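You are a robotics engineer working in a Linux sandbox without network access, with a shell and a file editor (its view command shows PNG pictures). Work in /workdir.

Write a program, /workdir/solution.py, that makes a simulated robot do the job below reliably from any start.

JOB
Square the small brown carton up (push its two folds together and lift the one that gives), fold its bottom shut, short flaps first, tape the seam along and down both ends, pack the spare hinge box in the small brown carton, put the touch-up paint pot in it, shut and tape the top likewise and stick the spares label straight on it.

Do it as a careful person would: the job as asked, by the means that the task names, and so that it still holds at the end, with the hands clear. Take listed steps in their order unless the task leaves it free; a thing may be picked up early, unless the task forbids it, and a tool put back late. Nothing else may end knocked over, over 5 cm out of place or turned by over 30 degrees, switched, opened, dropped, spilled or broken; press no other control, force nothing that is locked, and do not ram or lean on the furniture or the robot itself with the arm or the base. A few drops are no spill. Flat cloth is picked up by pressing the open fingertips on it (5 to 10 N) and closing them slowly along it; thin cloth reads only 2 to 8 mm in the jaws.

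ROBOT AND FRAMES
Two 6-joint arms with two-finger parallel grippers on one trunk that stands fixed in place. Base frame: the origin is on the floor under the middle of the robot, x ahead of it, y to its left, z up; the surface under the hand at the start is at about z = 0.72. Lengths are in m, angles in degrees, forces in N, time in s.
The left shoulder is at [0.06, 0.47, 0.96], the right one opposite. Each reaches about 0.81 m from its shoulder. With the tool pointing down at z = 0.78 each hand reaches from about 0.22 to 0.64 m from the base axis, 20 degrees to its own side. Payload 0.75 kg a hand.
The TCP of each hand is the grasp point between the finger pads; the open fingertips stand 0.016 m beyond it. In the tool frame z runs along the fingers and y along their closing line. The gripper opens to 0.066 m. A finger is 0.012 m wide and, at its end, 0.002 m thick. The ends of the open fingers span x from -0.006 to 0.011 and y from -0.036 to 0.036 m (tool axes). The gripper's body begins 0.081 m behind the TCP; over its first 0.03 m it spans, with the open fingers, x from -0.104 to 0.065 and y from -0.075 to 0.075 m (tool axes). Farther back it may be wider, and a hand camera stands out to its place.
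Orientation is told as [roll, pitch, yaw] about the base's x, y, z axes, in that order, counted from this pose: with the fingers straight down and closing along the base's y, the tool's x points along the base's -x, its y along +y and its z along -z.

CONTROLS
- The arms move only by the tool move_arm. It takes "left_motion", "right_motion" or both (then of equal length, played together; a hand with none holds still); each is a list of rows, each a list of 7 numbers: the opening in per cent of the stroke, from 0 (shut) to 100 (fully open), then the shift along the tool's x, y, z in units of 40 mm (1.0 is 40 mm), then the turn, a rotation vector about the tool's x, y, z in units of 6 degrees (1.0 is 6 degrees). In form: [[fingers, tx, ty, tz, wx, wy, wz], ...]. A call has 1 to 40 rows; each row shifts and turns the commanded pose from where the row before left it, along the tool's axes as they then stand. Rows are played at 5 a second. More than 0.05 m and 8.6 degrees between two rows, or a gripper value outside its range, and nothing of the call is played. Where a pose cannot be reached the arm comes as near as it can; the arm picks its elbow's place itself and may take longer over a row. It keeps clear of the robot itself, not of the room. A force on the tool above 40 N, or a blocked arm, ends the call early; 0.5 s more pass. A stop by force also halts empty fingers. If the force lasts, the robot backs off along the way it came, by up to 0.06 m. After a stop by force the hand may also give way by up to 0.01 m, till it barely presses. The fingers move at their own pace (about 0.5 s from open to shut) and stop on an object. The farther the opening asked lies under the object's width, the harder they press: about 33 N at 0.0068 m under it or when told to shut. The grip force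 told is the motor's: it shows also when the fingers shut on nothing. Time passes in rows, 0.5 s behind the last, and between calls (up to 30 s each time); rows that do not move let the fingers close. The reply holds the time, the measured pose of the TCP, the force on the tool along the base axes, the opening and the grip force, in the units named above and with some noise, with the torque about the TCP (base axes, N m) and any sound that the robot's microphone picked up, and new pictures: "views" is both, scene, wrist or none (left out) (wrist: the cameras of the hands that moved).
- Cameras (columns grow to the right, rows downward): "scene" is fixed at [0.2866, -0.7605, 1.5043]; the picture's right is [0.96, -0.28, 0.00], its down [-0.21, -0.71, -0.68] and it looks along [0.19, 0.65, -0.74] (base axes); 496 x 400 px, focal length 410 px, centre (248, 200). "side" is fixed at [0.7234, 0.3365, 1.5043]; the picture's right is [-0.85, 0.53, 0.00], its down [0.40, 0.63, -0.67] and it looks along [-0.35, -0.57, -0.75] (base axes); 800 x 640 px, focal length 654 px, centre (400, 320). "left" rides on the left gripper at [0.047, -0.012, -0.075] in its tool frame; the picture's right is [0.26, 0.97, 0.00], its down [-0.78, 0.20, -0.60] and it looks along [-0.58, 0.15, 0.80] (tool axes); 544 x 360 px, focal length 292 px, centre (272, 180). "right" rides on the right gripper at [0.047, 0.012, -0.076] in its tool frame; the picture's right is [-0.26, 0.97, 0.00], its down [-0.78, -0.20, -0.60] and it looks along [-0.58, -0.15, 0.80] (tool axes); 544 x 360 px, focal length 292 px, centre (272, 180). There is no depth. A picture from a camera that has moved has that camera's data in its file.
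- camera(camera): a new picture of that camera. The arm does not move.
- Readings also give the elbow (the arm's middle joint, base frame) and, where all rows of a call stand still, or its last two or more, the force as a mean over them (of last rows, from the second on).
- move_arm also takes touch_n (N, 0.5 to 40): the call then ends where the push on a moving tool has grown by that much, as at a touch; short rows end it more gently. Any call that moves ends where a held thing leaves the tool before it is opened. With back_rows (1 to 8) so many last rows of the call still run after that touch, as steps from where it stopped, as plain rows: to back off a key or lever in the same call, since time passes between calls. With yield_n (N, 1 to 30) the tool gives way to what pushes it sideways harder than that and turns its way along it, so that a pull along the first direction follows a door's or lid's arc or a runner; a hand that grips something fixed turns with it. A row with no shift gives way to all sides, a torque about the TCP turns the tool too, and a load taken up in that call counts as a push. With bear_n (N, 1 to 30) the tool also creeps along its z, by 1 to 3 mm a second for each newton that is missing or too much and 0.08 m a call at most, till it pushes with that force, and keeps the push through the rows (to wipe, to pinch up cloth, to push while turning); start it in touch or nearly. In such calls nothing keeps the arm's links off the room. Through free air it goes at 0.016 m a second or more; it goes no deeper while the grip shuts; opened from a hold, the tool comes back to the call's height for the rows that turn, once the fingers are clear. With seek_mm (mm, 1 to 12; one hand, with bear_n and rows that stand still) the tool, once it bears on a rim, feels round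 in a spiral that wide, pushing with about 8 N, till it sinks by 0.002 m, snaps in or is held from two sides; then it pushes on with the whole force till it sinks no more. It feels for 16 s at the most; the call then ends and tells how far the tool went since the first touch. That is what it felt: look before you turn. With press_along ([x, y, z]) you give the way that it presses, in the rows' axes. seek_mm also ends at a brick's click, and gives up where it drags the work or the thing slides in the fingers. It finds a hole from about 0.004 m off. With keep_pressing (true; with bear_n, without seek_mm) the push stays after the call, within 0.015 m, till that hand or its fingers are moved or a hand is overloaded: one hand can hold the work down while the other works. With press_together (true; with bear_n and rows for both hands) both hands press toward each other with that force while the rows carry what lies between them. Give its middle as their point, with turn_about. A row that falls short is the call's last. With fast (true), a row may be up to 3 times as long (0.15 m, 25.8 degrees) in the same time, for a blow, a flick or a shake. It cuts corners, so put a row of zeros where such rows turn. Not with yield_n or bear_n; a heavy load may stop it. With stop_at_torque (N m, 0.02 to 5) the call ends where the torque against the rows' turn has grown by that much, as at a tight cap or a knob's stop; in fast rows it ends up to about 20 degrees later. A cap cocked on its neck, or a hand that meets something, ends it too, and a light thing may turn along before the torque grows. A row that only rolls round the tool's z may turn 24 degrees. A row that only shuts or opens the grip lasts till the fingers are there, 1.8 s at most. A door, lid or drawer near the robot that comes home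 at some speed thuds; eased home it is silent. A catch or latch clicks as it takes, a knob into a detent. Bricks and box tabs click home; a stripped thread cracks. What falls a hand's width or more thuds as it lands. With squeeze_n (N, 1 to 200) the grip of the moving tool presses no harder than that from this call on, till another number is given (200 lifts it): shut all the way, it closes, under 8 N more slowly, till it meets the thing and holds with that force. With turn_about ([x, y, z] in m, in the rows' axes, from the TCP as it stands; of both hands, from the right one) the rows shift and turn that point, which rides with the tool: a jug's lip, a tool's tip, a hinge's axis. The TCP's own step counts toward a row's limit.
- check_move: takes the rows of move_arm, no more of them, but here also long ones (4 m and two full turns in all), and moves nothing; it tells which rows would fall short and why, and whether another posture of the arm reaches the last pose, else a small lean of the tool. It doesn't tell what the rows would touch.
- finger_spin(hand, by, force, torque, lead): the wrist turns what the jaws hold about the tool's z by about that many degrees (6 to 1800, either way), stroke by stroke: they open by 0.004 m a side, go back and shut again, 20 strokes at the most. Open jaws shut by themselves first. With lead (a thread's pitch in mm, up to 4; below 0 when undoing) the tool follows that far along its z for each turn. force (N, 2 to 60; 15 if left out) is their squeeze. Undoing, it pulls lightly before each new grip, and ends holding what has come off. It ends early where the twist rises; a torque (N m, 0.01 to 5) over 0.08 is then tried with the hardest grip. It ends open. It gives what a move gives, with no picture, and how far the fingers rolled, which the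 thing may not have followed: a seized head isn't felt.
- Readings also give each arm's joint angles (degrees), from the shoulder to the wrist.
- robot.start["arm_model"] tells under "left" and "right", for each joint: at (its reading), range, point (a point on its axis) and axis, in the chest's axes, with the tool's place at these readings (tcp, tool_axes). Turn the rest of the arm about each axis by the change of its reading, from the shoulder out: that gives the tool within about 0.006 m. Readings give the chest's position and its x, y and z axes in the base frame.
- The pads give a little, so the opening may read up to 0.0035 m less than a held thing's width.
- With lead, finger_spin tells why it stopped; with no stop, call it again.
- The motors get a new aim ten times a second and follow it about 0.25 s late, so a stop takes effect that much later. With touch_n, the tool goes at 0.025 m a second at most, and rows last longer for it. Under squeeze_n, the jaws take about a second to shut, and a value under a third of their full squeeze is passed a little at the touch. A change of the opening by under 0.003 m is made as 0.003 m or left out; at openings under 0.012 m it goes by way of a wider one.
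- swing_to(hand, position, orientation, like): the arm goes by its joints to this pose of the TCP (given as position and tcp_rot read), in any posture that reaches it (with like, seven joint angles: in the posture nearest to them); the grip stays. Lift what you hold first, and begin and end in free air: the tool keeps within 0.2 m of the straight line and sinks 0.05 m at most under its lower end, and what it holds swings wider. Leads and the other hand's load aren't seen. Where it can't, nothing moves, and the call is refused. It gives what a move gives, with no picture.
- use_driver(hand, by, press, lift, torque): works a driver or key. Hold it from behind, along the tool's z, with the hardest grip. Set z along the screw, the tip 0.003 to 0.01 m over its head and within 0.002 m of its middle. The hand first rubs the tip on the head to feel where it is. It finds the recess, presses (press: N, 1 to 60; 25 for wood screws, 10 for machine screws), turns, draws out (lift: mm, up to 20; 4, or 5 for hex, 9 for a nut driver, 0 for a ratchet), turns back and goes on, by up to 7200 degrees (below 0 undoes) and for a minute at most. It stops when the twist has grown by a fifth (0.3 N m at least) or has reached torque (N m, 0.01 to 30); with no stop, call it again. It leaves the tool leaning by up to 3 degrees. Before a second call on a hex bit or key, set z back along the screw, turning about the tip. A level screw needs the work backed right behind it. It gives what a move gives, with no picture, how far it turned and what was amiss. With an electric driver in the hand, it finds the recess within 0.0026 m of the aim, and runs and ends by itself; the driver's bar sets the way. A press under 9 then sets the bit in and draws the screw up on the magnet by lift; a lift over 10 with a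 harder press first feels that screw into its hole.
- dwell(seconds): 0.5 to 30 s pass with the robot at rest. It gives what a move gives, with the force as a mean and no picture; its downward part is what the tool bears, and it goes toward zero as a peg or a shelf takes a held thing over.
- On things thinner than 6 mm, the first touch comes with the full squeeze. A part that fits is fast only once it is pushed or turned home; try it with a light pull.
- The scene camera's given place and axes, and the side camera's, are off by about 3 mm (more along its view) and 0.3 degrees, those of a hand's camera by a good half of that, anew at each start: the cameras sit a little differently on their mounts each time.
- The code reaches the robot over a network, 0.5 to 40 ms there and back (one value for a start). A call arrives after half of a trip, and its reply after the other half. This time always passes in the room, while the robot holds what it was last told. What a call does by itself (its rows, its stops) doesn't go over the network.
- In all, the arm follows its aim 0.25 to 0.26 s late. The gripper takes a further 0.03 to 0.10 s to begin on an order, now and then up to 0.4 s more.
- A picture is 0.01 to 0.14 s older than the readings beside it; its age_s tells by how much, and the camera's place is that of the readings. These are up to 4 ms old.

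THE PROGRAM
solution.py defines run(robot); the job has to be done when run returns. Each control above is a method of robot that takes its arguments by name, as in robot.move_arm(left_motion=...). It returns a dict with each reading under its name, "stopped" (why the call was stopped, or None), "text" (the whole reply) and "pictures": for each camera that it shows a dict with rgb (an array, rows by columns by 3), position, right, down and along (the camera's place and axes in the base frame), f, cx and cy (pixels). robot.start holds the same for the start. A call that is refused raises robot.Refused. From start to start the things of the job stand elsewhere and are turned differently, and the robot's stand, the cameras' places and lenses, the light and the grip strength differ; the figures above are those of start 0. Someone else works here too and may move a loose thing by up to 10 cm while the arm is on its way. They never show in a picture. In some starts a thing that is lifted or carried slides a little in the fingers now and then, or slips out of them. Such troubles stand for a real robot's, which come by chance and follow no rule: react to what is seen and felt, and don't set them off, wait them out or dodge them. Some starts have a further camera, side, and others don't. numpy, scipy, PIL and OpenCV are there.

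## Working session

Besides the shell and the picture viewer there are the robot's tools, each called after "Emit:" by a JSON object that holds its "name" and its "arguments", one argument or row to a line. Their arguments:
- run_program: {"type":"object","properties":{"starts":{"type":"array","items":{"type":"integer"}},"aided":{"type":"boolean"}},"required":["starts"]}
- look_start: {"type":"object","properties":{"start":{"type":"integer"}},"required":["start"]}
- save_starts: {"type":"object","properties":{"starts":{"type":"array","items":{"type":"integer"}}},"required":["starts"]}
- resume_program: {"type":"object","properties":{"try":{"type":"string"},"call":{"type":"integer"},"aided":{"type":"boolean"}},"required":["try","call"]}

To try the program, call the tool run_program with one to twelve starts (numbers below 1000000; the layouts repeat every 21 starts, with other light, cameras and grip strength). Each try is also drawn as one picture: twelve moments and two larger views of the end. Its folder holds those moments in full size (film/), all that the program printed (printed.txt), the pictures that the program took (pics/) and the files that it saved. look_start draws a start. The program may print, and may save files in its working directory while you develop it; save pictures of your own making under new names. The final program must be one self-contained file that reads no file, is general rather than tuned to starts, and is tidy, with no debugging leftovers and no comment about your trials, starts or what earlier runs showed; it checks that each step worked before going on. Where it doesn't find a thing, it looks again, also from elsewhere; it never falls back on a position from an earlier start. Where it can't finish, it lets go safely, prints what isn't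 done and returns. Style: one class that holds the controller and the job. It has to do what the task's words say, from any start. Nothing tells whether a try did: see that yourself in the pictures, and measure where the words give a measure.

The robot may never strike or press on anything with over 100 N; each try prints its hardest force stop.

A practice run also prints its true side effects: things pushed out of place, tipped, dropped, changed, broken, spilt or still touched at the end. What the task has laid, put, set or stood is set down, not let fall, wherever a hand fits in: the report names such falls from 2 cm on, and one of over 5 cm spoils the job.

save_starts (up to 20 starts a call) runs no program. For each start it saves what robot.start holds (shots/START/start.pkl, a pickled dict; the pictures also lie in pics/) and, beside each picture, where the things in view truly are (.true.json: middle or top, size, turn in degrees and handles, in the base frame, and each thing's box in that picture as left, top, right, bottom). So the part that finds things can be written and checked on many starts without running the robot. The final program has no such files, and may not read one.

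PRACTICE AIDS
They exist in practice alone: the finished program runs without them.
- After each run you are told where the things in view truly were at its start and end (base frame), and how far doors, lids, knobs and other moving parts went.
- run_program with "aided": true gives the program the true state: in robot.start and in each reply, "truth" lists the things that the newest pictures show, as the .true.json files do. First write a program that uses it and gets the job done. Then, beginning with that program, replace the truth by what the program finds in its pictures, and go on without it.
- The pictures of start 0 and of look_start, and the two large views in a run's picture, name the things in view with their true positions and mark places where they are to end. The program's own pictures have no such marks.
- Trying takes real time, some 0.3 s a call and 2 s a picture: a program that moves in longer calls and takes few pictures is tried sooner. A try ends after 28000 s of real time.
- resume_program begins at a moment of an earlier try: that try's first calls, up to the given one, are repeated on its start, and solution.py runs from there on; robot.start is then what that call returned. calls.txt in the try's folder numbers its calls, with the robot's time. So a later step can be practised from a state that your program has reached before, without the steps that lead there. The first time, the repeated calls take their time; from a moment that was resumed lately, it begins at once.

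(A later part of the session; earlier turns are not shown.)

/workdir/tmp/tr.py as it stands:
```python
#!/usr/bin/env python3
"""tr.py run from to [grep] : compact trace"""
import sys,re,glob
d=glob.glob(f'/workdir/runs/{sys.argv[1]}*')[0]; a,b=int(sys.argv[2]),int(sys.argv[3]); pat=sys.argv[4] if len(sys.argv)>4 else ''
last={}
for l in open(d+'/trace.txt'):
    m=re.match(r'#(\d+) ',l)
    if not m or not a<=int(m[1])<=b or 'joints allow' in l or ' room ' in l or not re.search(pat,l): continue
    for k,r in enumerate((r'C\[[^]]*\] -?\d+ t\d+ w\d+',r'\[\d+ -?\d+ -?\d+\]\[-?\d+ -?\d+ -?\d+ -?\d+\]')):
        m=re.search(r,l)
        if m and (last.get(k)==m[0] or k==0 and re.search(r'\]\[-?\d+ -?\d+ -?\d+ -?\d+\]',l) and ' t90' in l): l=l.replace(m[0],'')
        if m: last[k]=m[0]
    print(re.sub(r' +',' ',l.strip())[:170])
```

Emit:
{"name": "run_program", "arguments": {
  "starts": [8,9,10,12,13,14],
  "aided": true
}}

```text
start 8: the program ran to its end; ended at 1266 s after 681 calls; force stops 0; side effects: none; picture: runs/079_start8/film.png
truly, at the start (base frame, m): small brown carton middle [0.46, -0.055, 0.722], turned -90.0 degrees; spare hinge box middle [0.426, -0.416, 0.741], turned 162.0 degrees; small brown carton inside top [0.415, -0.055, 0.808], turned -90.0 degrees; touch-up paint pot middle [0.59, -0.41, 0.748], turned -90.0 degrees; spares label middle [0.544, 0.16, 0.795], turned -90.0 degrees; small brown carton right bottom flap middle [0.37, -0.26, 0.725], turned to -0.0 degrees (shut 90.0, open 0.0); small brown carton back wall middle [0.46, -0.225, 0.732], turned to 178.0 degrees (shut 90.0, open 0.0); small brown carton right wall middle [0.46, -0.26, 0.725], turned to 2.0 degrees (shut 90.0, open 0.0); small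 brown carton back bottom flap middle [0.366, -0.225, 0.732], turned to 0.0 degrees (shut 90.0, open 0.0); small brown carton right top flap middle [0.55, -0.26, 0.725], turned to -0.0 degrees (shut 90.0, open 0.0); small brown carton back top flap middle [0.554, -0.225, 0.732], turned to 0.0 degrees (shut 90.0, open 0.0); small brown carton left bottom flap middle [0.37, -0.02, 0.729], turned to 0.0 degrees (shut 90.0, open 0.0); small brown carton front bottom flap middle [0.366, -0.055, 0.722], turned to 0.0 degrees (shut 90.0, open 0.0); small brown carton left wall middle [0.46, -0.02, 0.729], turned to 2.0 degrees (shut 90.0, open 0.0); red tape gun middle [0.471, -0.537, 0.749], turned 0.0 degrees; small brown carton left top flap middle [0.55, -0.02, 0.729], turned to 0.0 degrees (shut 90.0, open 0.0)
truly, at the end (base frame, m): small brown carton middle [0.339, -0.169, 0.772], turned 147.0 degrees; spare hinge box middle [0.359, -0.128, 0.744], turned 58.0 degrees; small brown carton inside top [0.387, -0.096, 0.728], turned 147.0 degrees; touch-up paint pot middle [0.407, -0.054, 0.751], turned -122.0 degrees; spares label middle [0.406, -0.056, 0.825], turned -122.0 degrees; small brown carton front top flap middle [0.363, -0.133, 0.823], turned to 90.3 degrees (shut 90.0, open 0.0); small brown carton left top flap middle [0.45, -0.139, 0.814], turned to 96.8 degrees (shut 90.0, open 0.0)
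truly, parts that move: small brown carton right bottom flap turns from 90 (shut) to 0 (open) degrees: -0 at the start, -0 to 172 on the way, 92.8 at the end; small brown carton back wall turns from 90 (shut) to 0 (open) degrees: 178 at the start, 45 to 178 on the way, 91.8 at the end; small brown carton right wall turns from 90 (shut) to 0 (open) degrees: 2 at the start, 2 to 135 on the way, 88.2 at the end; small brown carton back bottom flap turns from 90 (shut) to 0 (open) degrees: 0 at the start, -1.3 to 90.5 on the way, 90 at the end; small brown carton right top flap turns from 90 (shut) to 0 (open) degrees: -0 at the start, -0 to 168 on the way, 101.2 at the end; small brown carton back top flap turns from 90 (shut) to 0 (open) degrees: 0 at the start, -1.6 to 90.6 on the way, 90.6 at the end; small brown carton left bottom flap turns from 90 (shut) to 0 (open) degrees: 0 at the start, 0 to 169.9 on the way, 99 at the end; small brown carton front bottom flap turns from 90 (shut) to 0 (open) degrees: 0 at the start, 0 to 90.6 on the way, 90 at the end
#25 all [4 4 1] box[8 4 0] feeder[3 6 2] gun[8 7 0] leaflet[8 8 1] pot[8 6 0]
#116 thing stand_up:1539 gun q27 err[6 5 10] 
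#131 thing shut_flaps:1681 gun q27 err[6 5 10] 
#153 thing shut_flaps:1687 gun q30 err[6 5 11] 
#183 thing fold_long_flaps:1669 gun q35 err[6 5 10] 
#204 gun in hand [-85 -24 -10] 51.4 true [-85 -22 -14] 51.1 roller err [-1 2 -6]
#251 tape -0.24 0.17
#277 gun in hand [-90 -24 -14] 48.6 true [-91 -22 -19] 48.7 roller err [-1 1 -5]
#502 gun in hand [-84 -24 -11] 50.8 true [-85 -23 -16] 50.9 roller err [-1 -1 -5]
#549 tape -0.1 0.02
#575 gun in hand [-86 -24 -13] 50.0 true [-86 -22 -19] 49.8 roller err [0 2 -7]
#675 label 0.8 0.35 [384 -94 -33][90 101 91 97] label[-3 44 0] inhand[-181 75 229] y-122.0 t1
The carton is packed, taped and labelled.

start 9: the program ran to its end; ended at 997 s after 538 calls; force stops 0; side effects: none; picture: runs/079_start9/film.png
truly, at the start (base frame, m): small brown carton middle [0.439, -0.066, 0.722], turned -78.0 degrees; spare hinge box middle [0.505, -0.4, 0.741], turned 66.0 degrees; small brown carton inside top [0.396, -0.076, 0.808], turned -78.0 degrees; touch-up paint pot middle [0.596, -0.422, 0.748], turned -95.0 degrees; spares label middle [0.545, 0.156, 0.795], turned -77.0 degrees; small brown carton back bottom flap middle [0.384, -0.252, 0.732], turned to 0.0 degrees (shut 90.0, open 0.0); small brown carton left bottom flap middle [0.344, -0.051, 0.729], turned to 0.0 degrees (shut 90.0, open 0.0); small brown carton right bottom flap middle [0.396, -0.286, 0.725], turned to -0.0 degrees (shut 90.0, open 0.0); small brown carton left wall middle [0.432, -0.032, 0.729], turned to 2.0 degrees (shut 90.0, open 0.0); small brown carton back wall middle [0.476, -0.232, 0.732], turned to 178.0 degrees (shut 90.0, open 0.0); small brown carton front bottom flap middle [0.348, -0.086, 0.722], turned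 to 0.0 degrees (shut 90.0, open 0.0); small brown carton right wall middle [0.483, -0.267, 0.725], turned to 2.0 degrees (shut 90.0, open 0.0); small brown carton left top flap middle [0.52, -0.013, 0.729], turned to 0.0 degrees (shut 90.0, open 0.0); small brown carton front top flap middle [0.531, -0.046, 0.722], turned to 0.0 degrees (shut 90.0, open 0.0); small brown carton back top flap middle [0.567, -0.212, 0.732], turned to 0.0 degrees (shut 90.0, open 0.0); small brown carton right top flap middle [0.571, -0.247, 0.725], turned to -0.0 degrees (shut 90.0, open 0.0)
truly, at the end (base frame, m): small brown carton middle [0.344, -0.165, 0.772], turned 147.0 degrees; spare hinge box middle [0.368, -0.124, 0.744], turned 57.0 degrees; small brown carton inside top [0.391, -0.092, 0.728], turned 147.0 degrees; touch-up paint pot middle [0.414, -0.054, 0.751], turned -128.0 degrees; spares label middle [0.413, -0.058, 0.825], turned -123.0 degrees; small brown carton front top flap middle [0.367, -0.129, 0.823], turned to 90.4 degrees (shut 90.0, open 0.0); small brown carton left top flap middle [0.455, -0.135, 0.812], turned to 98.9 degrees (shut 90.0, open 0.0)
truly, parts that move: small brown carton back bottom flap turns from 90 (shut) to 0 (open) degrees: 0 at the start, -0.5 to 90.6 on the way, 90 at the end; small brown carton left bottom flap turns from 90 (shut) to 0 (open) degrees: 0 at the start, 0 to 170.8 on the way, 100.1 at the end; small brown carton right bottom flap turns from 90 (shut) to 0 (open) degrees: -0 at the start, -0 to 168.6 on the way, 95.3 at the end; small brown carton left wall turns from 90 (shut) to 0 (open) degrees: 2 at the start, 2 to 135 on the way, 88.3 at the end; small brown carton back wall turns from 90 (shut) to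 0 (open) degrees: 178 at the start, 45 to 178 on the way, 91.7 at the end; small brown carton front bottom flap turns from 90 (shut) to 0 (open) degrees: 0 at the start, -0.4 to 90.7 on the way, 90 at the end; small brown carton right wall turns from 90 (shut) to 0 (open) degrees: 2 at the start, 2 to 135 on the way, 88.3 at the end; small brown carton left top flap turns from 90 (shut) to 0 (open) degrees: 0 at the start, -0.4 to 167.9 on the way, 98.9 at the end
#25 all [0 -2 0] box[-2 1 2] feeder[1 -1 0] gun[-2 2 -1] leaflet[0 1 0] pot[-2 0 0]
#204 gun in hand [-81 -26 -3] 44.2 true [-80 -25 -2] 43.8 roller err [1 0 0]
#426 gun in hand [-82 -26 -2] 42.5 true [-81 -25 -1] 43.5 roller err [1 1 4]
#532 label -0.9 0.38 [389 -90 -32][90 101 91 99] label[3 40 0] inhand[-180 83 238] y-123.0 t1
The carton is packed, taped and labelled.

start 10: the program ran to its end; ended at 1057 s after 568 calls; force stops 1, the hardest at 46 N; side effects: none; picture: runs/079_start10/film.png
truly, at the start (base frame, m): small brown carton middle [0.42, -0.015, 0.722], turned -85.0 degrees; spare hinge box middle [0.453, -0.429, 0.741], turned -104.0 degrees; small brown carton inside top [0.375, -0.019, 0.808], turned -85.0 degrees; touch-up paint pot middle [0.56, -0.414, 0.748], turned -125.0 degrees; spares label middle [0.587, 0.168, 0.795], turned -119.0 degrees; small brown carton back wall middle [0.436, -0.184, 0.732], turned to 178.0 degrees (shut 90.0, open 0.0); small brown carton back top flap middle [0.529, -0.175, 0.732], turned to 0.0 degrees (shut 90.0, open 0.0); small brown carton back bottom flap middle [0.342, -0.192, 0.732], turned to 0.0 degrees (shut 90.0, open 0.0); small brown carton left bottom flap middle [0.327, 0.012, 0.729], turned to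 0.0 degrees (shut 90.0, open 0.0); small brown carton front bottom flap middle [0.326, -0.023, 0.722], turned to 0.0 degrees (shut 90.0, open 0.0); small brown carton left wall middle [0.416, 0.02, 0.729], turned to 2.0 degrees (shut 90.0, open 0.0); red tape gun middle [0.434, -0.557, 0.749], turned -1.0 degrees; small brown carton left top flap middle [0.506, 0.029, 0.729], turned to 0.0 degrees (shut 90.0, open 0.0); carton leaflet middle [0.799, -0.185, 0.853], turned -92.0 degrees; small brown carton front top flap middle [0.513, -0.006, 0.722], turned to 0.0 degrees (shut 90.0, open 0.0)
truly, at the end (base frame, m): small brown carton middle [0.342, -0.161, 0.772], turned 147.0 degrees; spare hinge box middle [0.366, -0.12, 0.744], turned -122.0 degrees; small brown carton inside top [0.389, -0.088, 0.728], turned 147.0 degrees; touch-up paint pot middle [0.411, -0.046, 0.751], turned -156.0 degrees; spares label middle [0.409, -0.05, 0.825], turned -123.0 degrees; small brown carton front top flap middle [0.365, -0.124, 0.823], turned to 90.3 degrees (shut 90.0, open 0.0); red tape gun middle [0.434, -0.553, 0.749], turned -1.0 degrees; small brown carton left top flap middle [0.452, -0.13, 0.813], turned to 98.8 degrees (shut 90.0, open 0.0)
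truly, parts that move: small brown carton back wall turns from 90 (shut) to 0 (open) degrees: 178 at the start, 45 to 178 on the way, 92.2 at the end; small brown carton back top flap turns from 90 (shut) to 0 (open) degrees: 0 at the start, -1.3 to 90.6 on the way, 90.5 at the end; small brown carton back bottom flap turns from 90 (shut) to 0 (open) degrees: 0 at the start, -1.5 to 90.7 on the way, 90 at the end; small brown carton left bottom flap turns from 90 (shut) to 0 (open) degrees: 0 at the start, 0 to 170.8 on the way, 99.9 at the end; small brown carton front bottom flap turns from 90 (shut) to 0 (open) degrees: 0 at the start, -4.5 to 90.7 on the way, 90 at the end; small brown carton left wall turns from 90 (shut) to 0 (open) degrees: 2 at the start, 2 to 135 on the way, 87.8 at the end; small brown carton left top flap turns from 90 (shut) to 0 (open) degrees: 0 at the start, 0 to 167.1 on the way, 98.8 at the end; small brown carton front top flap turns from 90 (shut) to 0 (open) degrees: 0 at the start, -0.7 to 90.5 on the way, 90.3 at the end
#25 all [-3 -2 0] box[-2 -1 1] feeder[-1 -2 -1] gun[-2 2 0] leaflet[-1 1 0] pot[-4 0 0]
#198 gun in hand [-84 -26 -5] 41.7 true [-84 -27 -2] 41.4 roller err [0 -1 2]
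#297 STOP pick_up:1947 stopped in row 2 (right hand): the force on the tool passed its limit at 46 N (the reading
Going on after a mishap: stopped in row 2 (right hand): the force on the tool passed its limit at 46 N (the readings are from after the stop); the commanded pose is now the measured one.
#297 RECOVER ['pack:1967', 'pick_up:1947', 'settle:1071', 'play:2191', 'play:933', 'take_stop:795'] C[362 -170 772] 176 t90 w88
#309 thing recover:2090 box q17 None MOVED
#314 thing find:1211 box q36 err[-3 -1 0] MOVED
#316 still box 0.17 [-3 -1 0]
Going on after a mishap: the box has been moved.
#316 RECOVER ['pack:1967', 'pick_up:1945'] C[362 -170 772] 176 t90 w88
#332 still box 0.15 [-3 -1 0]
#458 gun in hand [-83 -26 -4] 41.4 true [-82 -26 -2] 40.8 roller err [1 -1 1]
#562 label 0.2 0.37 [386 -86 -33][90 102 90 99] label[-1 42 0] inhand[-177 87 232] y-123.0 t1
The carton is packed, taped and labelled.

start 12: the program ran to its end; ended at 1027 s after 555 calls; force stops 0; side effects: none; picture: runs/079_start12/film.png
truly, at the start (base frame, m): small brown carton middle [0.41, -0.105, 0.722], turned -90.0 degrees; spare hinge box middle [0.433, -0.463, 0.741], turned -132.0 degrees; small brown carton inside top [0.365, -0.105, 0.808], turned -90.0 degrees; touch-up paint pot middle [0.54, -0.46, 0.748], turned -90.0 degrees; spares label middle [0.494, 0.11, 0.795], turned -90.0 degrees; small brown carton left bottom flap middle [0.32, -0.07, 0.729], turned to 0.0 degrees (shut 90.0, open 0.0); small brown carton front bottom flap middle [0.316, -0.105, 0.722], turned to 0.0 degrees (shut 90.0, open 0.0); small brown carton left wall middle [0.41, -0.07, 0.729], turned to 2.0 degrees (shut 90.0, open 0.0); small brown carton back bottom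 flap middle [0.316, -0.275, 0.732], turned to 0.0 degrees (shut 90.0, open 0.0); small brown carton right bottom flap middle [0.32, -0.31, 0.725], turned to -0.0 degrees (shut 90.0, open 0.0); small brown carton back wall middle [0.41, -0.275, 0.732], turned to 178.0 degrees (shut 90.0, open 0.0); small brown carton right wall middle [0.41, -0.31, 0.725], turned to 2.0 degrees (shut 90.0, open 0.0); small brown carton left top flap middle [0.5, -0.07, 0.729], turned to 0.0 degrees (shut 90.0, open 0.0); label feeder middle [0.52, 0.11, 0.757], turned -90.0 degrees; small brown carton front top flap middle [0.504, -0.105, 0.722], turned to 0.0 degrees (shut 90.0, open 0.0); small brown carton back top flap middle [0.504, -0.275, 0.732], turned to 0.0 degrees (shut 90.0, open 0.0)
truly, at the end (base frame, m): small brown carton middle [0.34, -0.16, 0.772], turned 147.0 degrees; spare hinge box middle [0.368, -0.12, 0.744], turned -123.0 degrees; small brown carton inside top [0.388, -0.088, 0.728], turned 147.0 degrees; touch-up paint pot middle [0.412, -0.049, 0.751], turned -123.0 degrees; spares label middle [0.41, -0.055, 0.825], turned -124.0 degrees; small brown carton front top flap middle [0.364, -0.124, 0.823], turned to 90.4 degrees (shut 90.0, open 0.0); small brown carton left top flap middle [0.451, -0.131, 0.813], turned to 98.5 degrees (shut 90.0, open 0.0)
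truly, parts that move: small brown carton left bottom flap turns from 90 (shut) to 0 (open) degrees: 0 at the start, -0.1 to 170.6 on the way, 99.6 at the end; small brown carton front bottom flap turns from 90 (shut) to 0 (open) degrees: 0 at the start, -1.5 to 90.7 on the way, 90 at the end; small brown carton left wall turns from 90 (shut) to 0 (open) degrees: 2 at the start, 2 to 135 on the way, 88.3 at the end; small brown carton back bottom flap turns from 90 (shut) to 0 (open) degrees: 0 at the start, -2.7 to 90.6 on the way, 90 at the end; small brown carton right bottom flap turns from 90 (shut) to 0 (open) degrees: -0 at the start, -0.1 to 169 on the way, 94.3 at the end; small brown carton back wall turns from 90 (shut) to 0 (open) degrees: 178 at the start, 45 to 178 on the way, 91.7 at the end; small brown carton right wall turns from 90 (shut) to 0 (open) degrees: 2 at the start, 2 to 135 on the way, 88.3 at the end; small brown carton left top flap turns from 90 (shut) to 0 (open) degrees: 0 at the start, -0.9 to 167.8 on the way, 98.5 at the end
#25 all [2 1 1] box[5 3 0] feeder[2 3 0] gun[6 4 -1] leaflet[5 4 0] pot[4 2 0]
#210 gun in hand [-81 -27 -8] 51.1 true [-81 -26 -11] 50.8 roller err [0 0 -4]
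#239 STOP put_back:1771 stopped in row 7 (right hand): the held thing left the tool; the commanded pose is now the
Going on after a mishap: the gun has slipped out of the fingers.
#239 RECOVER ['shut_and_tape:1893', 'put_back:1771', 'move:950', 'play:2191', 'play:933', 'take_stop:795'] C[310 -151 856] -25 t90 w88
#248 thing recover:2090 gun q25 err[5 6 -1] MOVED
#442 gun in hand [-82 -27 -8] 51.3 true [-83 -26 -11] 51.5 roller err [-1 1 -2]
#549 label 0.4 0.32 [386 -86 -33][90 101 91 98] label[3 39 0] inhand[-185 85 224] y-124.0 t1
The carton is packed, taped and labelled.

start 13: the program ran to its end; ended at 992 s after 532 calls; force stops 0; side effects: none; picture: runs/079_start13/film.png
truly, at the start (base frame, m): spare hinge box middle [0.497, -0.391, 0.741], turned 3.0 degrees; small brown carton inside top [0.37, -0.044, 0.808], turned -83.0 degrees; touch-up paint pot middle [0.593, -0.397, 0.748], turned -92.0 degrees; spares label middle [0.573, 0.148, 0.795], turned -103.0 degrees; small brown carton back wall middle [0.435, -0.207, 0.732], turned to 178.0 degrees (shut 90.0, open 0.0); small brown carton back top flap middle [0.528, -0.196, 0.732], turned to 0.0 degrees (shut 90.0, open 0.0); small brown carton back bottom flap middle [0.342, -0.219, 0.732], turned to 0.0 degrees (shut 90.0, open 0.0); red tape gun middle [0.464, -0.519, 0.749], turned -2.0 degrees; small brown carton left bottom flap middle [0.32, -0.015, 0.729], turned to 0.0 degrees (shut 90.0, open 0.0); small brown carton left wall middle [0.41, -0.004, 0.729], turned to 2.0 degrees (shut 90.0, open 0.0); small brown carton front bottom flap middle [0.321, -0.05, 0.722], turned to 0.0 degrees (shut 90.0, open 0.0); small brown carton left top flap middle [0.499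, 0.007, 0.729], turned to 0.0 degrees (shut 90.0, open 0.0); carton leaflet middle [0.757, -0.201, 0.853], turned -96.0 degrees; small brown carton front top flap middle [0.507, -0.027, 0.722], turned to 0.0 degrees (shut 90.0, open 0.0); label feeder middle [0.598, 0.142, 0.757], turned -103.0 degrees
truly, at the end (base frame, m): small brown carton middle [0.34, -0.164, 0.772], turned 145.0 degrees; spare hinge box middle [0.362, -0.124, 0.744], turned -125.0 degrees; small brown carton inside top [0.389, -0.093, 0.728], turned 145.0 degrees; touch-up paint pot middle [0.413, -0.055, 0.751], turned -127.0 degrees; spares label middle [0.407, -0.057, 0.825], turned -125.0 degrees; small brown carton front top flap middle [0.364, -0.129, 0.823], turned to 90.3 degrees (shut 90.0, open 0.0); small brown carton left top flap middle [0.451, -0.137, 0.812], turned to 99.1 degrees (shut 90.0, open 0.0); red tape gun middle [0.466, -0.522, 0.749], turned -1.0 degrees
truly, parts that move: small brown carton back wall turns from 90 (shut) to 0 (open) degrees: 178 at the start, 45 to 178 on the way, 92.2 at the end; small brown carton back top flap turns from 90 (shut) to 0 (open) degrees: 0 at the start, -1.6 to 90.6 on the way, 90.6 at the end; small brown carton back bottom flap turns from 90 (shut) to 0 (open) degrees: 0 at the start, -1.8 to 90.5 on the way, 90 at the end; small brown carton left bottom flap turns from 90 (shut) to 0 (open) degrees: 0 at the start, 0 to 170.2 on the way, 99.6 at the end; small brown carton left wall turns from 90 (shut) to 0 (open) degrees: 2 at the start, 2 to 135 on the way, 87.8 at the end; small brown carton front bottom flap turns from 90 (shut) to 0 (open) degrees: 0 at the start, -1.5 to 90.6 on the way, 90 at the end; small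 brown carton left top flap turns from 90 (shut) to 0 (open) degrees: 0 at the start, -0.6 to 168.4 on the way, 99.1 at the end; small brown carton front top flap turns from 90 (shut) to 0 (open) degrees: 0 at the start, -1.1 to 90.5 on the way, 90.3 at the end
#25 all [1 1 0] box[3 3 0] feeder[2 1 -2] gun[3 3 0] leaflet[3 3 0] pot[2 3 0]
#201 gun in hand [-80 -26 -10] 50.8 true [-83 -27 -9] 51.3 roller err [-3 -4 3]
#426 gun in hand [-81 -26 -11] 51.0 true [-83 -27 -11] 50.7 roller err [-2 0 -1]
#526 label -1.0 0.26 [386 -91 -34][90 103 91 99] label[-2 40 0] inhand[-188 71 231] y-125.0 t1
The carton is packed, taped and labelled.

start 14: the program ran to its end; ended at 1032 s after 547 calls; force stops 0; side effects: none; picture: runs/079_start14/film.png
truly, at the start (base frame, m): small brown carton middle [0.41, -0.105, 0.722], turned -90.0 degrees; spare hinge box middle [0.418, -0.447, 0.741], turned 26.0 degrees; small brown carton inside top [0.365, -0.105, 0.808], turned -90.0 degrees; touch-up paint pot middle [0.54, -0.46, 0.748], turned -90.0 degrees; spares label middle [0.494, 0.11, 0.795], turned -90.0 degrees; small brown carton left bottom flap middle [0.32, -0.07, 0.729], turned to 0.0 degrees (shut 90.0, open 0.0); small brown carton front bottom flap middle [0.316, -0.105, 0.722], turned to 0.0 degrees (shut 90.0, open 0.0); small brown carton left wall middle [0.41, -0.07, 0.729], turned to 2.0 degrees (shut 90.0, open 0.0); small brown carton back bottom flap middle [0.316, -0.275, 0.732], turned to 0.0 degrees (shut 90.0, open 0.0); small brown carton right bottom flap middle [0.32, -0.31, 0.725], turned to -0.0 degrees (shut 90.0, open 0.0); small brown carton back wall middle [0.41, -0.275, 0.732], turned to 178.0 degrees (shut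 90.0, open 0.0); small brown carton right wall middle [0.41, -0.31, 0.725], turned to 2.0 degrees (shut 90.0, open 0.0); small brown carton left top flap middle [0.5, -0.07, 0.729], turned to 0.0 degrees (shut 90.0, open 0.0); small brown carton front top flap middle [0.504, -0.105, 0.722], turned to 0.0 degrees (shut 90.0, open 0.0); label feeder middle [0.52, 0.11, 0.757], turned -90.0 degrees; small brown carton back top flap middle [0.504, -0.275, 0.732], turned to 0.0 degrees (shut 90.0, open 0.0)
truly, at the end (base frame, m): small brown carton middle [0.331, -0.171, 0.772], turned 144.0 degrees; spare hinge box middle [0.358, -0.135, 0.744], turned -125.0 degrees; small brown carton inside top [0.382, -0.101, 0.728], turned 144.0 degrees; touch-up paint pot middle [0.407, -0.062, 0.751], turned -124.0 degrees; spares label middle [0.406, -0.066, 0.825], turned -125.0 degrees; small brown carton front top flap middle [0.357, -0.136, 0.823], turned to 90.3 degrees (shut 90.0, open 0.0); small brown carton left top flap middle [0.443, -0.146, 0.813], turned to 98.6 degrees (shut 90.0, open 0.0)
truly, parts that move: small brown carton left bottom flap turns from 90 (shut) to 0 (open) degrees: 0 at the start, -0.1 to 170.8 on the way, 99.7 at the end; small brown carton front bottom flap turns from 90 (shut) to 0 (open) degrees: 0 at the start, -2.5 to 90.6 on the way, 90 at the end; small brown carton left wall turns from 90 (shut) to 0 (open) degrees: 2 at the start, 2 to 135 on the way, 87.8 at the end; small brown carton back bottom flap turns from 90 (shut) to 0 (open) degrees: 0 at the start, -3.1 to 90.5 on the way, 90 at the end; small brown carton right bottom flap turns from 90 (shut) to 0 (open) degrees: -0 at the start, -0.1 to 168.4 on the way, 94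 at the end; small brown carton back wall turns from 90 (shut) to 0 (open) degrees: 178 at the start, 45 to 178 on the way, 92.2 at the end; small brown carton right wall turns from 90 (shut) to 0 (open) degrees: 2 at the start, 2 to 135 on the way, 87.8 at the end; small brown carton left top flap turns from 90 (shut) to 0 (open) degrees: 0 at the start, -0.5 to 167.1 on the way, 98.6 at the end
#25 all [2 -1 1] box[4 1 0] feeder[3 2 0] gun[6 1 -1] leaflet[6 2 0] pot[4 1 0]
#201 gun in hand [-82 -25 -11] 50.7 true [-85 -26 -9] 50.8 roller err [-3 0 3]
#299 still box 0.2 [4 -1 0]
Going on after a mishap: the box has been moved.
#299 RECOVER ['pack:1967', 'pick_up:1945'] C[354 -173 772] -176 t90 w88
#319 still box 0.17 [4 -1 0]
#357 thing pack:1979 gun q29 err[8 1 8] 
#423 thing fold_long_flaps:1669 gun q29 err[8 1 -9] 
#444 gun in hand [-81 -26 -13] 49.8 true [-84 -26 -11] 49.7 roller err [-3 -1 1]
#541 label 0.8 0.35 [380 -99 -36][90 100 90 99] label[2 42 0] inhand[-188 80 231] y-125.0 t0
The carton is packed, taped and labelled.
```

```bash
cd /workdir && python3 tmp/tr.py 079_start12 234 241; echo; python3 tmp/tr.py 079_start10 292 298; echo; cat tmp/tp.py; python3 tmp/tp.py 079_start8 078_start4
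```

```text
#234 TEXT tape_seam:1861 heard: snap
#234 tape_seam:1861 R[2 -4 -1][-8 13 -4] [350 -76 -25][91 104 91 100] roller[-137 -9 -56] GAM49 m[-128 0 -48] F-5.6
#235 tape_seam:1863 R[0 1 1][0 -3 -8] roller[-194 2 77] GAM50 m[-184 7 81] F-0.2
#236 tape_seam:1864 L[0 1 -1][0 -1 -5] [349 -74 -25][91 104 91 100] roller[-193 -2 77] GAM50 m[-184 7 82] F-0.2
#237 put_back:1770 R[3 0 6][0 1 0] roller[350 -175 73] GAM52 m[342 -167 74] F-0.3
#238 put_back:1770 R[3 -1 3][0 -1 0] roller[428 -427 -28] GAM52 m[424 -415 -25] F1.0
#239 STOP put_back:1771 stopped in row 7 (right hand): the held thing left the tool; the commanded pose is now the
#239 put_back:1771 R[4 -4 119][1 -2 -1] roller[424 -451 -159] GAM30 m[428 -418 -91] F103.9
#239 RECOVER ['shut_and_tape:1893', 'put_back:1771', 'move:950', 'play:2191', 'play:933', 'take_stop:795']
#240 stay:956 L[-1 0 1][-1 1 -4]
#241 stay:956 R[2 -1 2][-2 1 -2]

#292 find:1210 R[0 -1 0][-11 3 -1] [364 -83 -4][0 0 1 0]
#293 thing find:1211 box q37 err[-2 -1 1]
#294 pick_up:1943 R[0 0 -2][4 1 1]
#295 still box 0.28 [-2 -1 1]
#296 pick_up:1946 R[7 7 17][-7 5 34]
#297 STOP pick_up:1947 stopped in row 2 (right hand): the force on the tool passed its limit at 46 N (the reading
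#297 pick_up:1947 R[6 7 18][-2 0 5]
#297 RECOVER ['pack:1967', 'pick_up:1947', 'settle:1071', 'play:2191', 'play:933', 'take_stop:795']
#298 stay:956 L[0 0 0][1 -2 -3]

#!/usr/bin/env python3
"""tp.py runs : roller path of every tape pass (far end, snaps, near end)"""
import sys,re,glob
for run in sys.argv[1:]:
  for d in sorted(glob.glob(f'/workdir/runs/{run}*')):
    out=None; C=None
    for l in open(d+'/trace.txt'):
        if 'tape_seam' in l:
            if out is None: out=[d.split('/')[-1][4:],l.split()[0]]; C=None; h=''; g=''
            if 'heard' in l: h=l.split('heard:')[1].strip().replace('rip','r').replace('snap','SNAP').replace(', ','+')
            m=re.search(r'(\[\d+ -?\d+ -?\d+\])\[[^]]*\] roller\[(.*?)\] GAM(\d+) m\[(.*?)\] F(\S+)',l)
            if m:
                c=[int(x) for x in m[1][1:-1].split()]; x,y,z=map(int,m[2].split()); g=m[3]
                if C is None or max(abs(a-b) for a,b in zip(c,C))>4: out.append('C'+m[1]); C=c
                if ' R[' in l and z<25 and abs(x)<150:
                    out.append((f'{x},{z}/{m[5]}' if abs(x)>90 else f'y{y}')+h)
                h=''
        elif out and ('put_back' in l or 'RECOV' in l): print(*out,'G'+g); out=None
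    if out: print(*out)
start8 #199 C[340 -82 -28] 141,-45/0.0 136,-49/4.7 137,-50/5.1r 136,-47/5.9 136,-9/6.0r 117,13/0.3 112,13/0.4 112,11/1.3r 99,11/2.1 y-3r y1r y-1r y0r -94,11/-0.0r -110,12/0.3 -139,-14/0.2 -136,-26/-4.9SNAP+r -136,-60/-5.0r -137,-60/-5.0 -138,-58/-5.0SNAP C[342 -76 -28] G51
start8 #272 C[340 -81 -27] 141,-42/0.5 136,-46/5.2 139,-42/5.1 137,-41/5.7 136,-4/5.1r 117,15/0.4 110,14/-0.1 109,12/1.0r 98,12/2.6r y0r y3r y2r y0r -95,12/-0.6r -112,13/0.0 -138,-13/0.1 -137,-26/-4.9 -136,-57/-4.4SNAP+r -139,-59/-4.0 -140,-58/-4.2SNAP C[342 -75 -27] G47
start8 #497 C[385 -93 -34] 140,-44/-0.1 135,-43/5.0 136,-43/5.4 138,-45/5.6 135,-49/5.8r 139,-15/5.9r 118,15/0.6 111,16/0.2 107,11/0.8r 96,11/2.3r y-2r y1r y-1r y-5r+r -95,11/-0.1 -112,12/0.1 -139,-9/0.3 -137,-20/-6.0SNAP+r -136,-54/-5.3r+SNAP+r -138,-57/-4.8 -138,-56/-5.4SNAP G50
start8 #570 C[387 -95 -33] 149,-40/0.2 137,-44/0.9 136,-47/5.0r 136,-48/5.6 135,-16/5.6r 109,14/0.4 103,11/1.0r 94,11/3.7 y-2r y-1r y-4r y-8r+r -93,13/-0.7r -109,12/0.3 -137,-8/0.3r -147,-15/0.1 -139,-31/-5.2r -138,-63/-5.1r+SNAP+r -138,-66/-4.8 -138,-63/-5.0SNAP G49
start4 #196 C[344 -77 -24] 139,-48/0.3 138,-43/4.5 137,-47/5.7r 137,-9/5.6r 117,13/0.5 111,13/0.0 110,12/0.7r 93,11/1.7r y0r y2r y1r y0r -95,12/-0.5r -110,12/0.4 -137,-9/-0.1 -145,-12/0.0 -137,-21/-6.6SNAP+r -136,-55/-6.0r -137,-58/-5.2 -136,-57/-5.4SNAP G51
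start4 #266 C[344 -76 -24] 140,-47/0.3 136,-49/4.8r 137,-50/5.5 137,-50/6.0 138,-9/5.8 115,12/0.1 114,11/0.4 92,11/1.8SNAP+r y9r y12r y10r y10r -91,13/0.2r+r -110,11/0.4 -136,-8/0.2 -148,-15/0.3r -136,-19/-6.2r -137,-58/-5.6r -136,-60/-4.8 -137,-59/-4.7SNAP G53
start4 #512 C[382 -92 -35] 140,-47/0.5 138,-45/5.0r 137,-46/5.3 136,-48/5.7 136,-16/5.9r 119,13/0.3 111,12/0.3 105,11/0.6r 92,11/1.1r y3r y4r y4r y4r+r -95,12/-0.1r -112,11/0.4 -138,-9/0.3 -135,-8/-7.2r -136,-10/-8.9 -136,-8/-9.6 -136,-7/-8.7 -134,-5/-8.2 -135,-5/-7.7 -135,-3/-7.2 G50
```

```bash
cd /workdir && python3 tmp/tp.py 079_start9 079_start10 079_start12 079_start13 079_start14 078_start6 078_start0 | sed -E 's/(C\[[^]]*\]).* (y-?[0-9]+[a-zA-Z+]*) (-9[0-9]|-8[0-9]|-10[0-9])/\1 .. \2 \3/'; grep -h " tape " runs/078_start4/trace.txt | tr '\n' ' '; python3 tmp/tr.py 078_start4 530 552
```

```text
start9 #199 C[350 -73 -26] .. y-2r -93,13/-0.4r -109,12/0.2r -142,-15/-0.2 -137,-21/-6.2r -136,-55/-5.9r -136,-58/-5.4 -137,-57/-5.3SNAP C[350 -66 -26] G44
start9 #421 C[392 -91 -33] .. y2r+r -99,12/0.4r+r -116,12/0.0 -147,-17/-0.8 -138,-20/-6.3r -136,-51/-5.8r -137,-55/-5.3SNAP+r G45
start10 #193 C[354 -71 -26] .. y0r+r -97,12/0.4r -114,12/0.5r -141,-17/-0.1 -138,-22/-6.0r -137,-56/-5.5r -137,-58/-5.7 -137,-57/-5.4SNAP G40
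start10 #453 C[389 -85 -34] .. y-3r -99,12/0.8r+r -118,10/0.8 -144,-18/-0.3 -138,-19/-5.9r -137,-55/-6.0r+SNAP+r -136,-60/-5.9 -139,-59/-5.4SNAP G41
start12 #205 C[347 -82 -25] .. y-3r+r -97,12/0.1r -113,13/0.3r -139,-15/0.1 -137,-18/-6.3r -137,-54/-6.0r -139,-57/-5.6 -137,-56/-5.6SNAP G50
start12 #437 C[389 -88 -34] .. y-3r -101,12/-0.2r+r -113,11/0.7 -141,-15/-0.2 -137,-17/-6.6r -137,-56/-6.6r+SNAP+r -138,-59/-5.6 -139,-58/-5.7SNAP G51
start13 #196 C[351 -77 -26] .. y0r -93,12/-0.2r -109,12/0.1 -138,-16/-0.3 -137,-18/-6.5r -138,-57/-6.1r -137,-59/-5.8 -138,-58/-5.6SNAP G51
start13 #421 C[389 -92 -35] .. y-3r+r -93,11/-0.5r -106,12/0.2r -140,-18/-0.5 -138,-23/-7.2r -139,-57/-7.0r+SNAP+r -138,-61/-5.8 -139,-60/-5.7SNAP G50
start14 #196 C[350 -70 -25] .. y0r -95,12/-0.1r -112,12/-0.0 -142,-17/0.3 -138,-24/-6.3r -137,-58/-6.0r -137,-59/-5.5 -138,-59/-5.2SNAP C[351 -63 -25] G50
start14 #439 C[382 -99 -36] .. y-3r -97,12/0.4r+r -112,11/0.5 -142,-16/-0.2 -137,-19/-6.6r -137,-57/-6.5r+SNAP+r -138,-60/-5.7 -139,-61/-5.8SNAP G49
start6 #191 C[342 -80 -26] .. y-1r -97,12/-0.3r -113,12/0.4 -138,-13/0.4 -136,-19/-6.3r -136,-52/-6.1r -136,-55/-5.2 -137,-55/-5.6SNAP G52
start6 #412 C[387 -88 -35] .. y3r -99,12/0.4r+r -113,13/0.7 -142,-13/-0.4 -135,-17/-6.4r -137,-53/-6.1r+SNAP+r -137,-57/-5.3 -138,-56/-5.5SNAP G39
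start0 #205 C[351 -86 -26] .. y0r -93,12/-0.0r -110,13/0.1 -140,-15/-0.2 -136,-20/-6.3r -137,-54/-5.5r -139,-58/-5.1 -136,-56/-5.3SNAP C[353 -76 -26] G51
#248 tape -0.24 0.31 #248 tape -0.1 0.68 #248 tape -0.05 0.95 #248 tape 0 0.96 #248 tape 0.05 1.05 #248 tape 0.1 1.03 #248 tape 0.24 0.9 #316 tape -0.24 0.94 #316 tape -0.1 0.78 #316 tape -0.05 0.92 #316 tape 0 0.98 #316 tape 0.05 1.0 #316 tape 0.1 0.98 #316 tape 0.24 0.9 #566 tape -0.24 0.56 #566 tape -0.1 0.91 #566 tape -0.05 1.04 #566 tape 0 1.0 #566 tape 0.05 1.02 #566 tape 0.1 1.03 #566 tape 0.24 0.86 #530 TEXT tape_seam:1835 heard: rip
#530 tape_seam:1835 R[-6 7 2][8 4 11] [382 -92 -34][90 102 91 98] roller[105 6 11] GAM52 m[103 0 15] F0.6
#531 TEXT tape_seam:1838 heard: rip
#531 tape_seam:1838 R[1 -1 1][6 3 12] roller[92 2 11] GAM52 m[89 -4 14] F1.1
#532 tape_seam:1841 L[2 2 -3][0 -1 -5] roller[92 2 11] GAM52 m[89 -4 14] F0.9
#533 tape_seam:1842 L[1 2 0][-8 6 2] roller[92 2 11] GAM52 m[89 -4 14] F0.9
#534 tape_seam:1843 L[2 1 2][1 0 3] roller[92 2 11] GAM52 m[89 -4 15] F0.9
#535 tape_seam:1844 L[2 1 1][-4 2 19] roller[93 3 11] GAM53 m[89 -4 14] F0.9
#536 TEXT tape_seam:1847 heard: rip
#536 tape_seam:1847 R[3 -4 1][3 2 9] roller[54 3 11] GAM52 m[49 -2 14] F1.9
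#537 TEXT tape_seam:1847 heard: rip
#537 tape_seam:1847 R[3 -3 1][5 2 9] roller[15 4 11] GAM52 m[9 0 14] F2.2
#538 TEXT tape_seam:1847 heard: rip
#538 tape_seam:1847 R[3 -1 -2][0 -5 9] roller[-16 4 11] GAM51 m[-30 1 12] F2.2
#539 TEXT tape_seam:1847 heard: rip, rip
#539 tape_seam:1847 R[-3 3 -7][-1 -8 2] roller[-63 4 12] GAM51 m[-83 0 7] F0.2
#540 TEXT tape_seam:1847 heard: rip
#540 tape_seam:1847 R[-3 2 -8][1 -10 -1] roller[-95 1 12] GAM50 m[-111 1 3] F-0.1
#541 tape_seam:1849 R[0 1 -6][2 -12 -2] roller[-112 2 11] GAM51 m[-123 1 4] F0.4
#542 tape_seam:1851 R[-1 1 1][1 -13 -2] roller[-138 1 -9] GAM50 m[-141 2 -9] F0.3
#543 TEXT tape_seam:1858 heard: rip
#543 tape_seam:1858 R[-6 1 0][-8 14 0] roller[-135 1 -8] GAM51 m[-138 0 -7] F-7.2
#544 tape_seam:1859 R[-19 6 19][-10 6 11] roller[-136 -1 -10] GAM49 m[-144 5 -19] F-8.9
#545 tape_seam:1861 R[-21 9 24][-12 13 8] [383 -92 -35][90 102 91 98] roller[-136 -2 -8] GAM49 m[-146 5 -16] F-9.6
#546 tape_seam:1861 R[-18 9 30][-10 13 12] roller[-136 0 -7] GAM49 m[-143 5 -11] F-8.7
#547 tape_seam:1861 R[-14 10 35][-9 14 15] roller[-134 -1 -5] GAM48 m[-141 7 -8] F-8.2
#548 tape_seam:1861 R[-13 11 38][-8 14 16] roller[-135 -1 -5] GAM48 m[-139 7 -5] F-7.7
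#549 tape_seam:1861 R[-9 11 43][-8 12 20] roller[-135 0 -3] GAM47 m[-137 11 -3] F-7.2
#550 TEXT tape_seam:1863 heard: snap
#550 tape_seam:1863 R[4 0 3][0 -12 -8] roller[-176 -10 83] GAM50 m[-179 -9 83] F0.8
#551 tape_seam:1864 L[1 -1 -6][1 -2 -5] [382 -91 -34][90 102 91 98] roller[-175 -10 84] GAM50 m[-180 -8 84] F0.6
#552 put_back:1770 R[3 1 7][0 0 0] roller[351 -111 198] GAM55 m[346 -108 212] F-0.2
```

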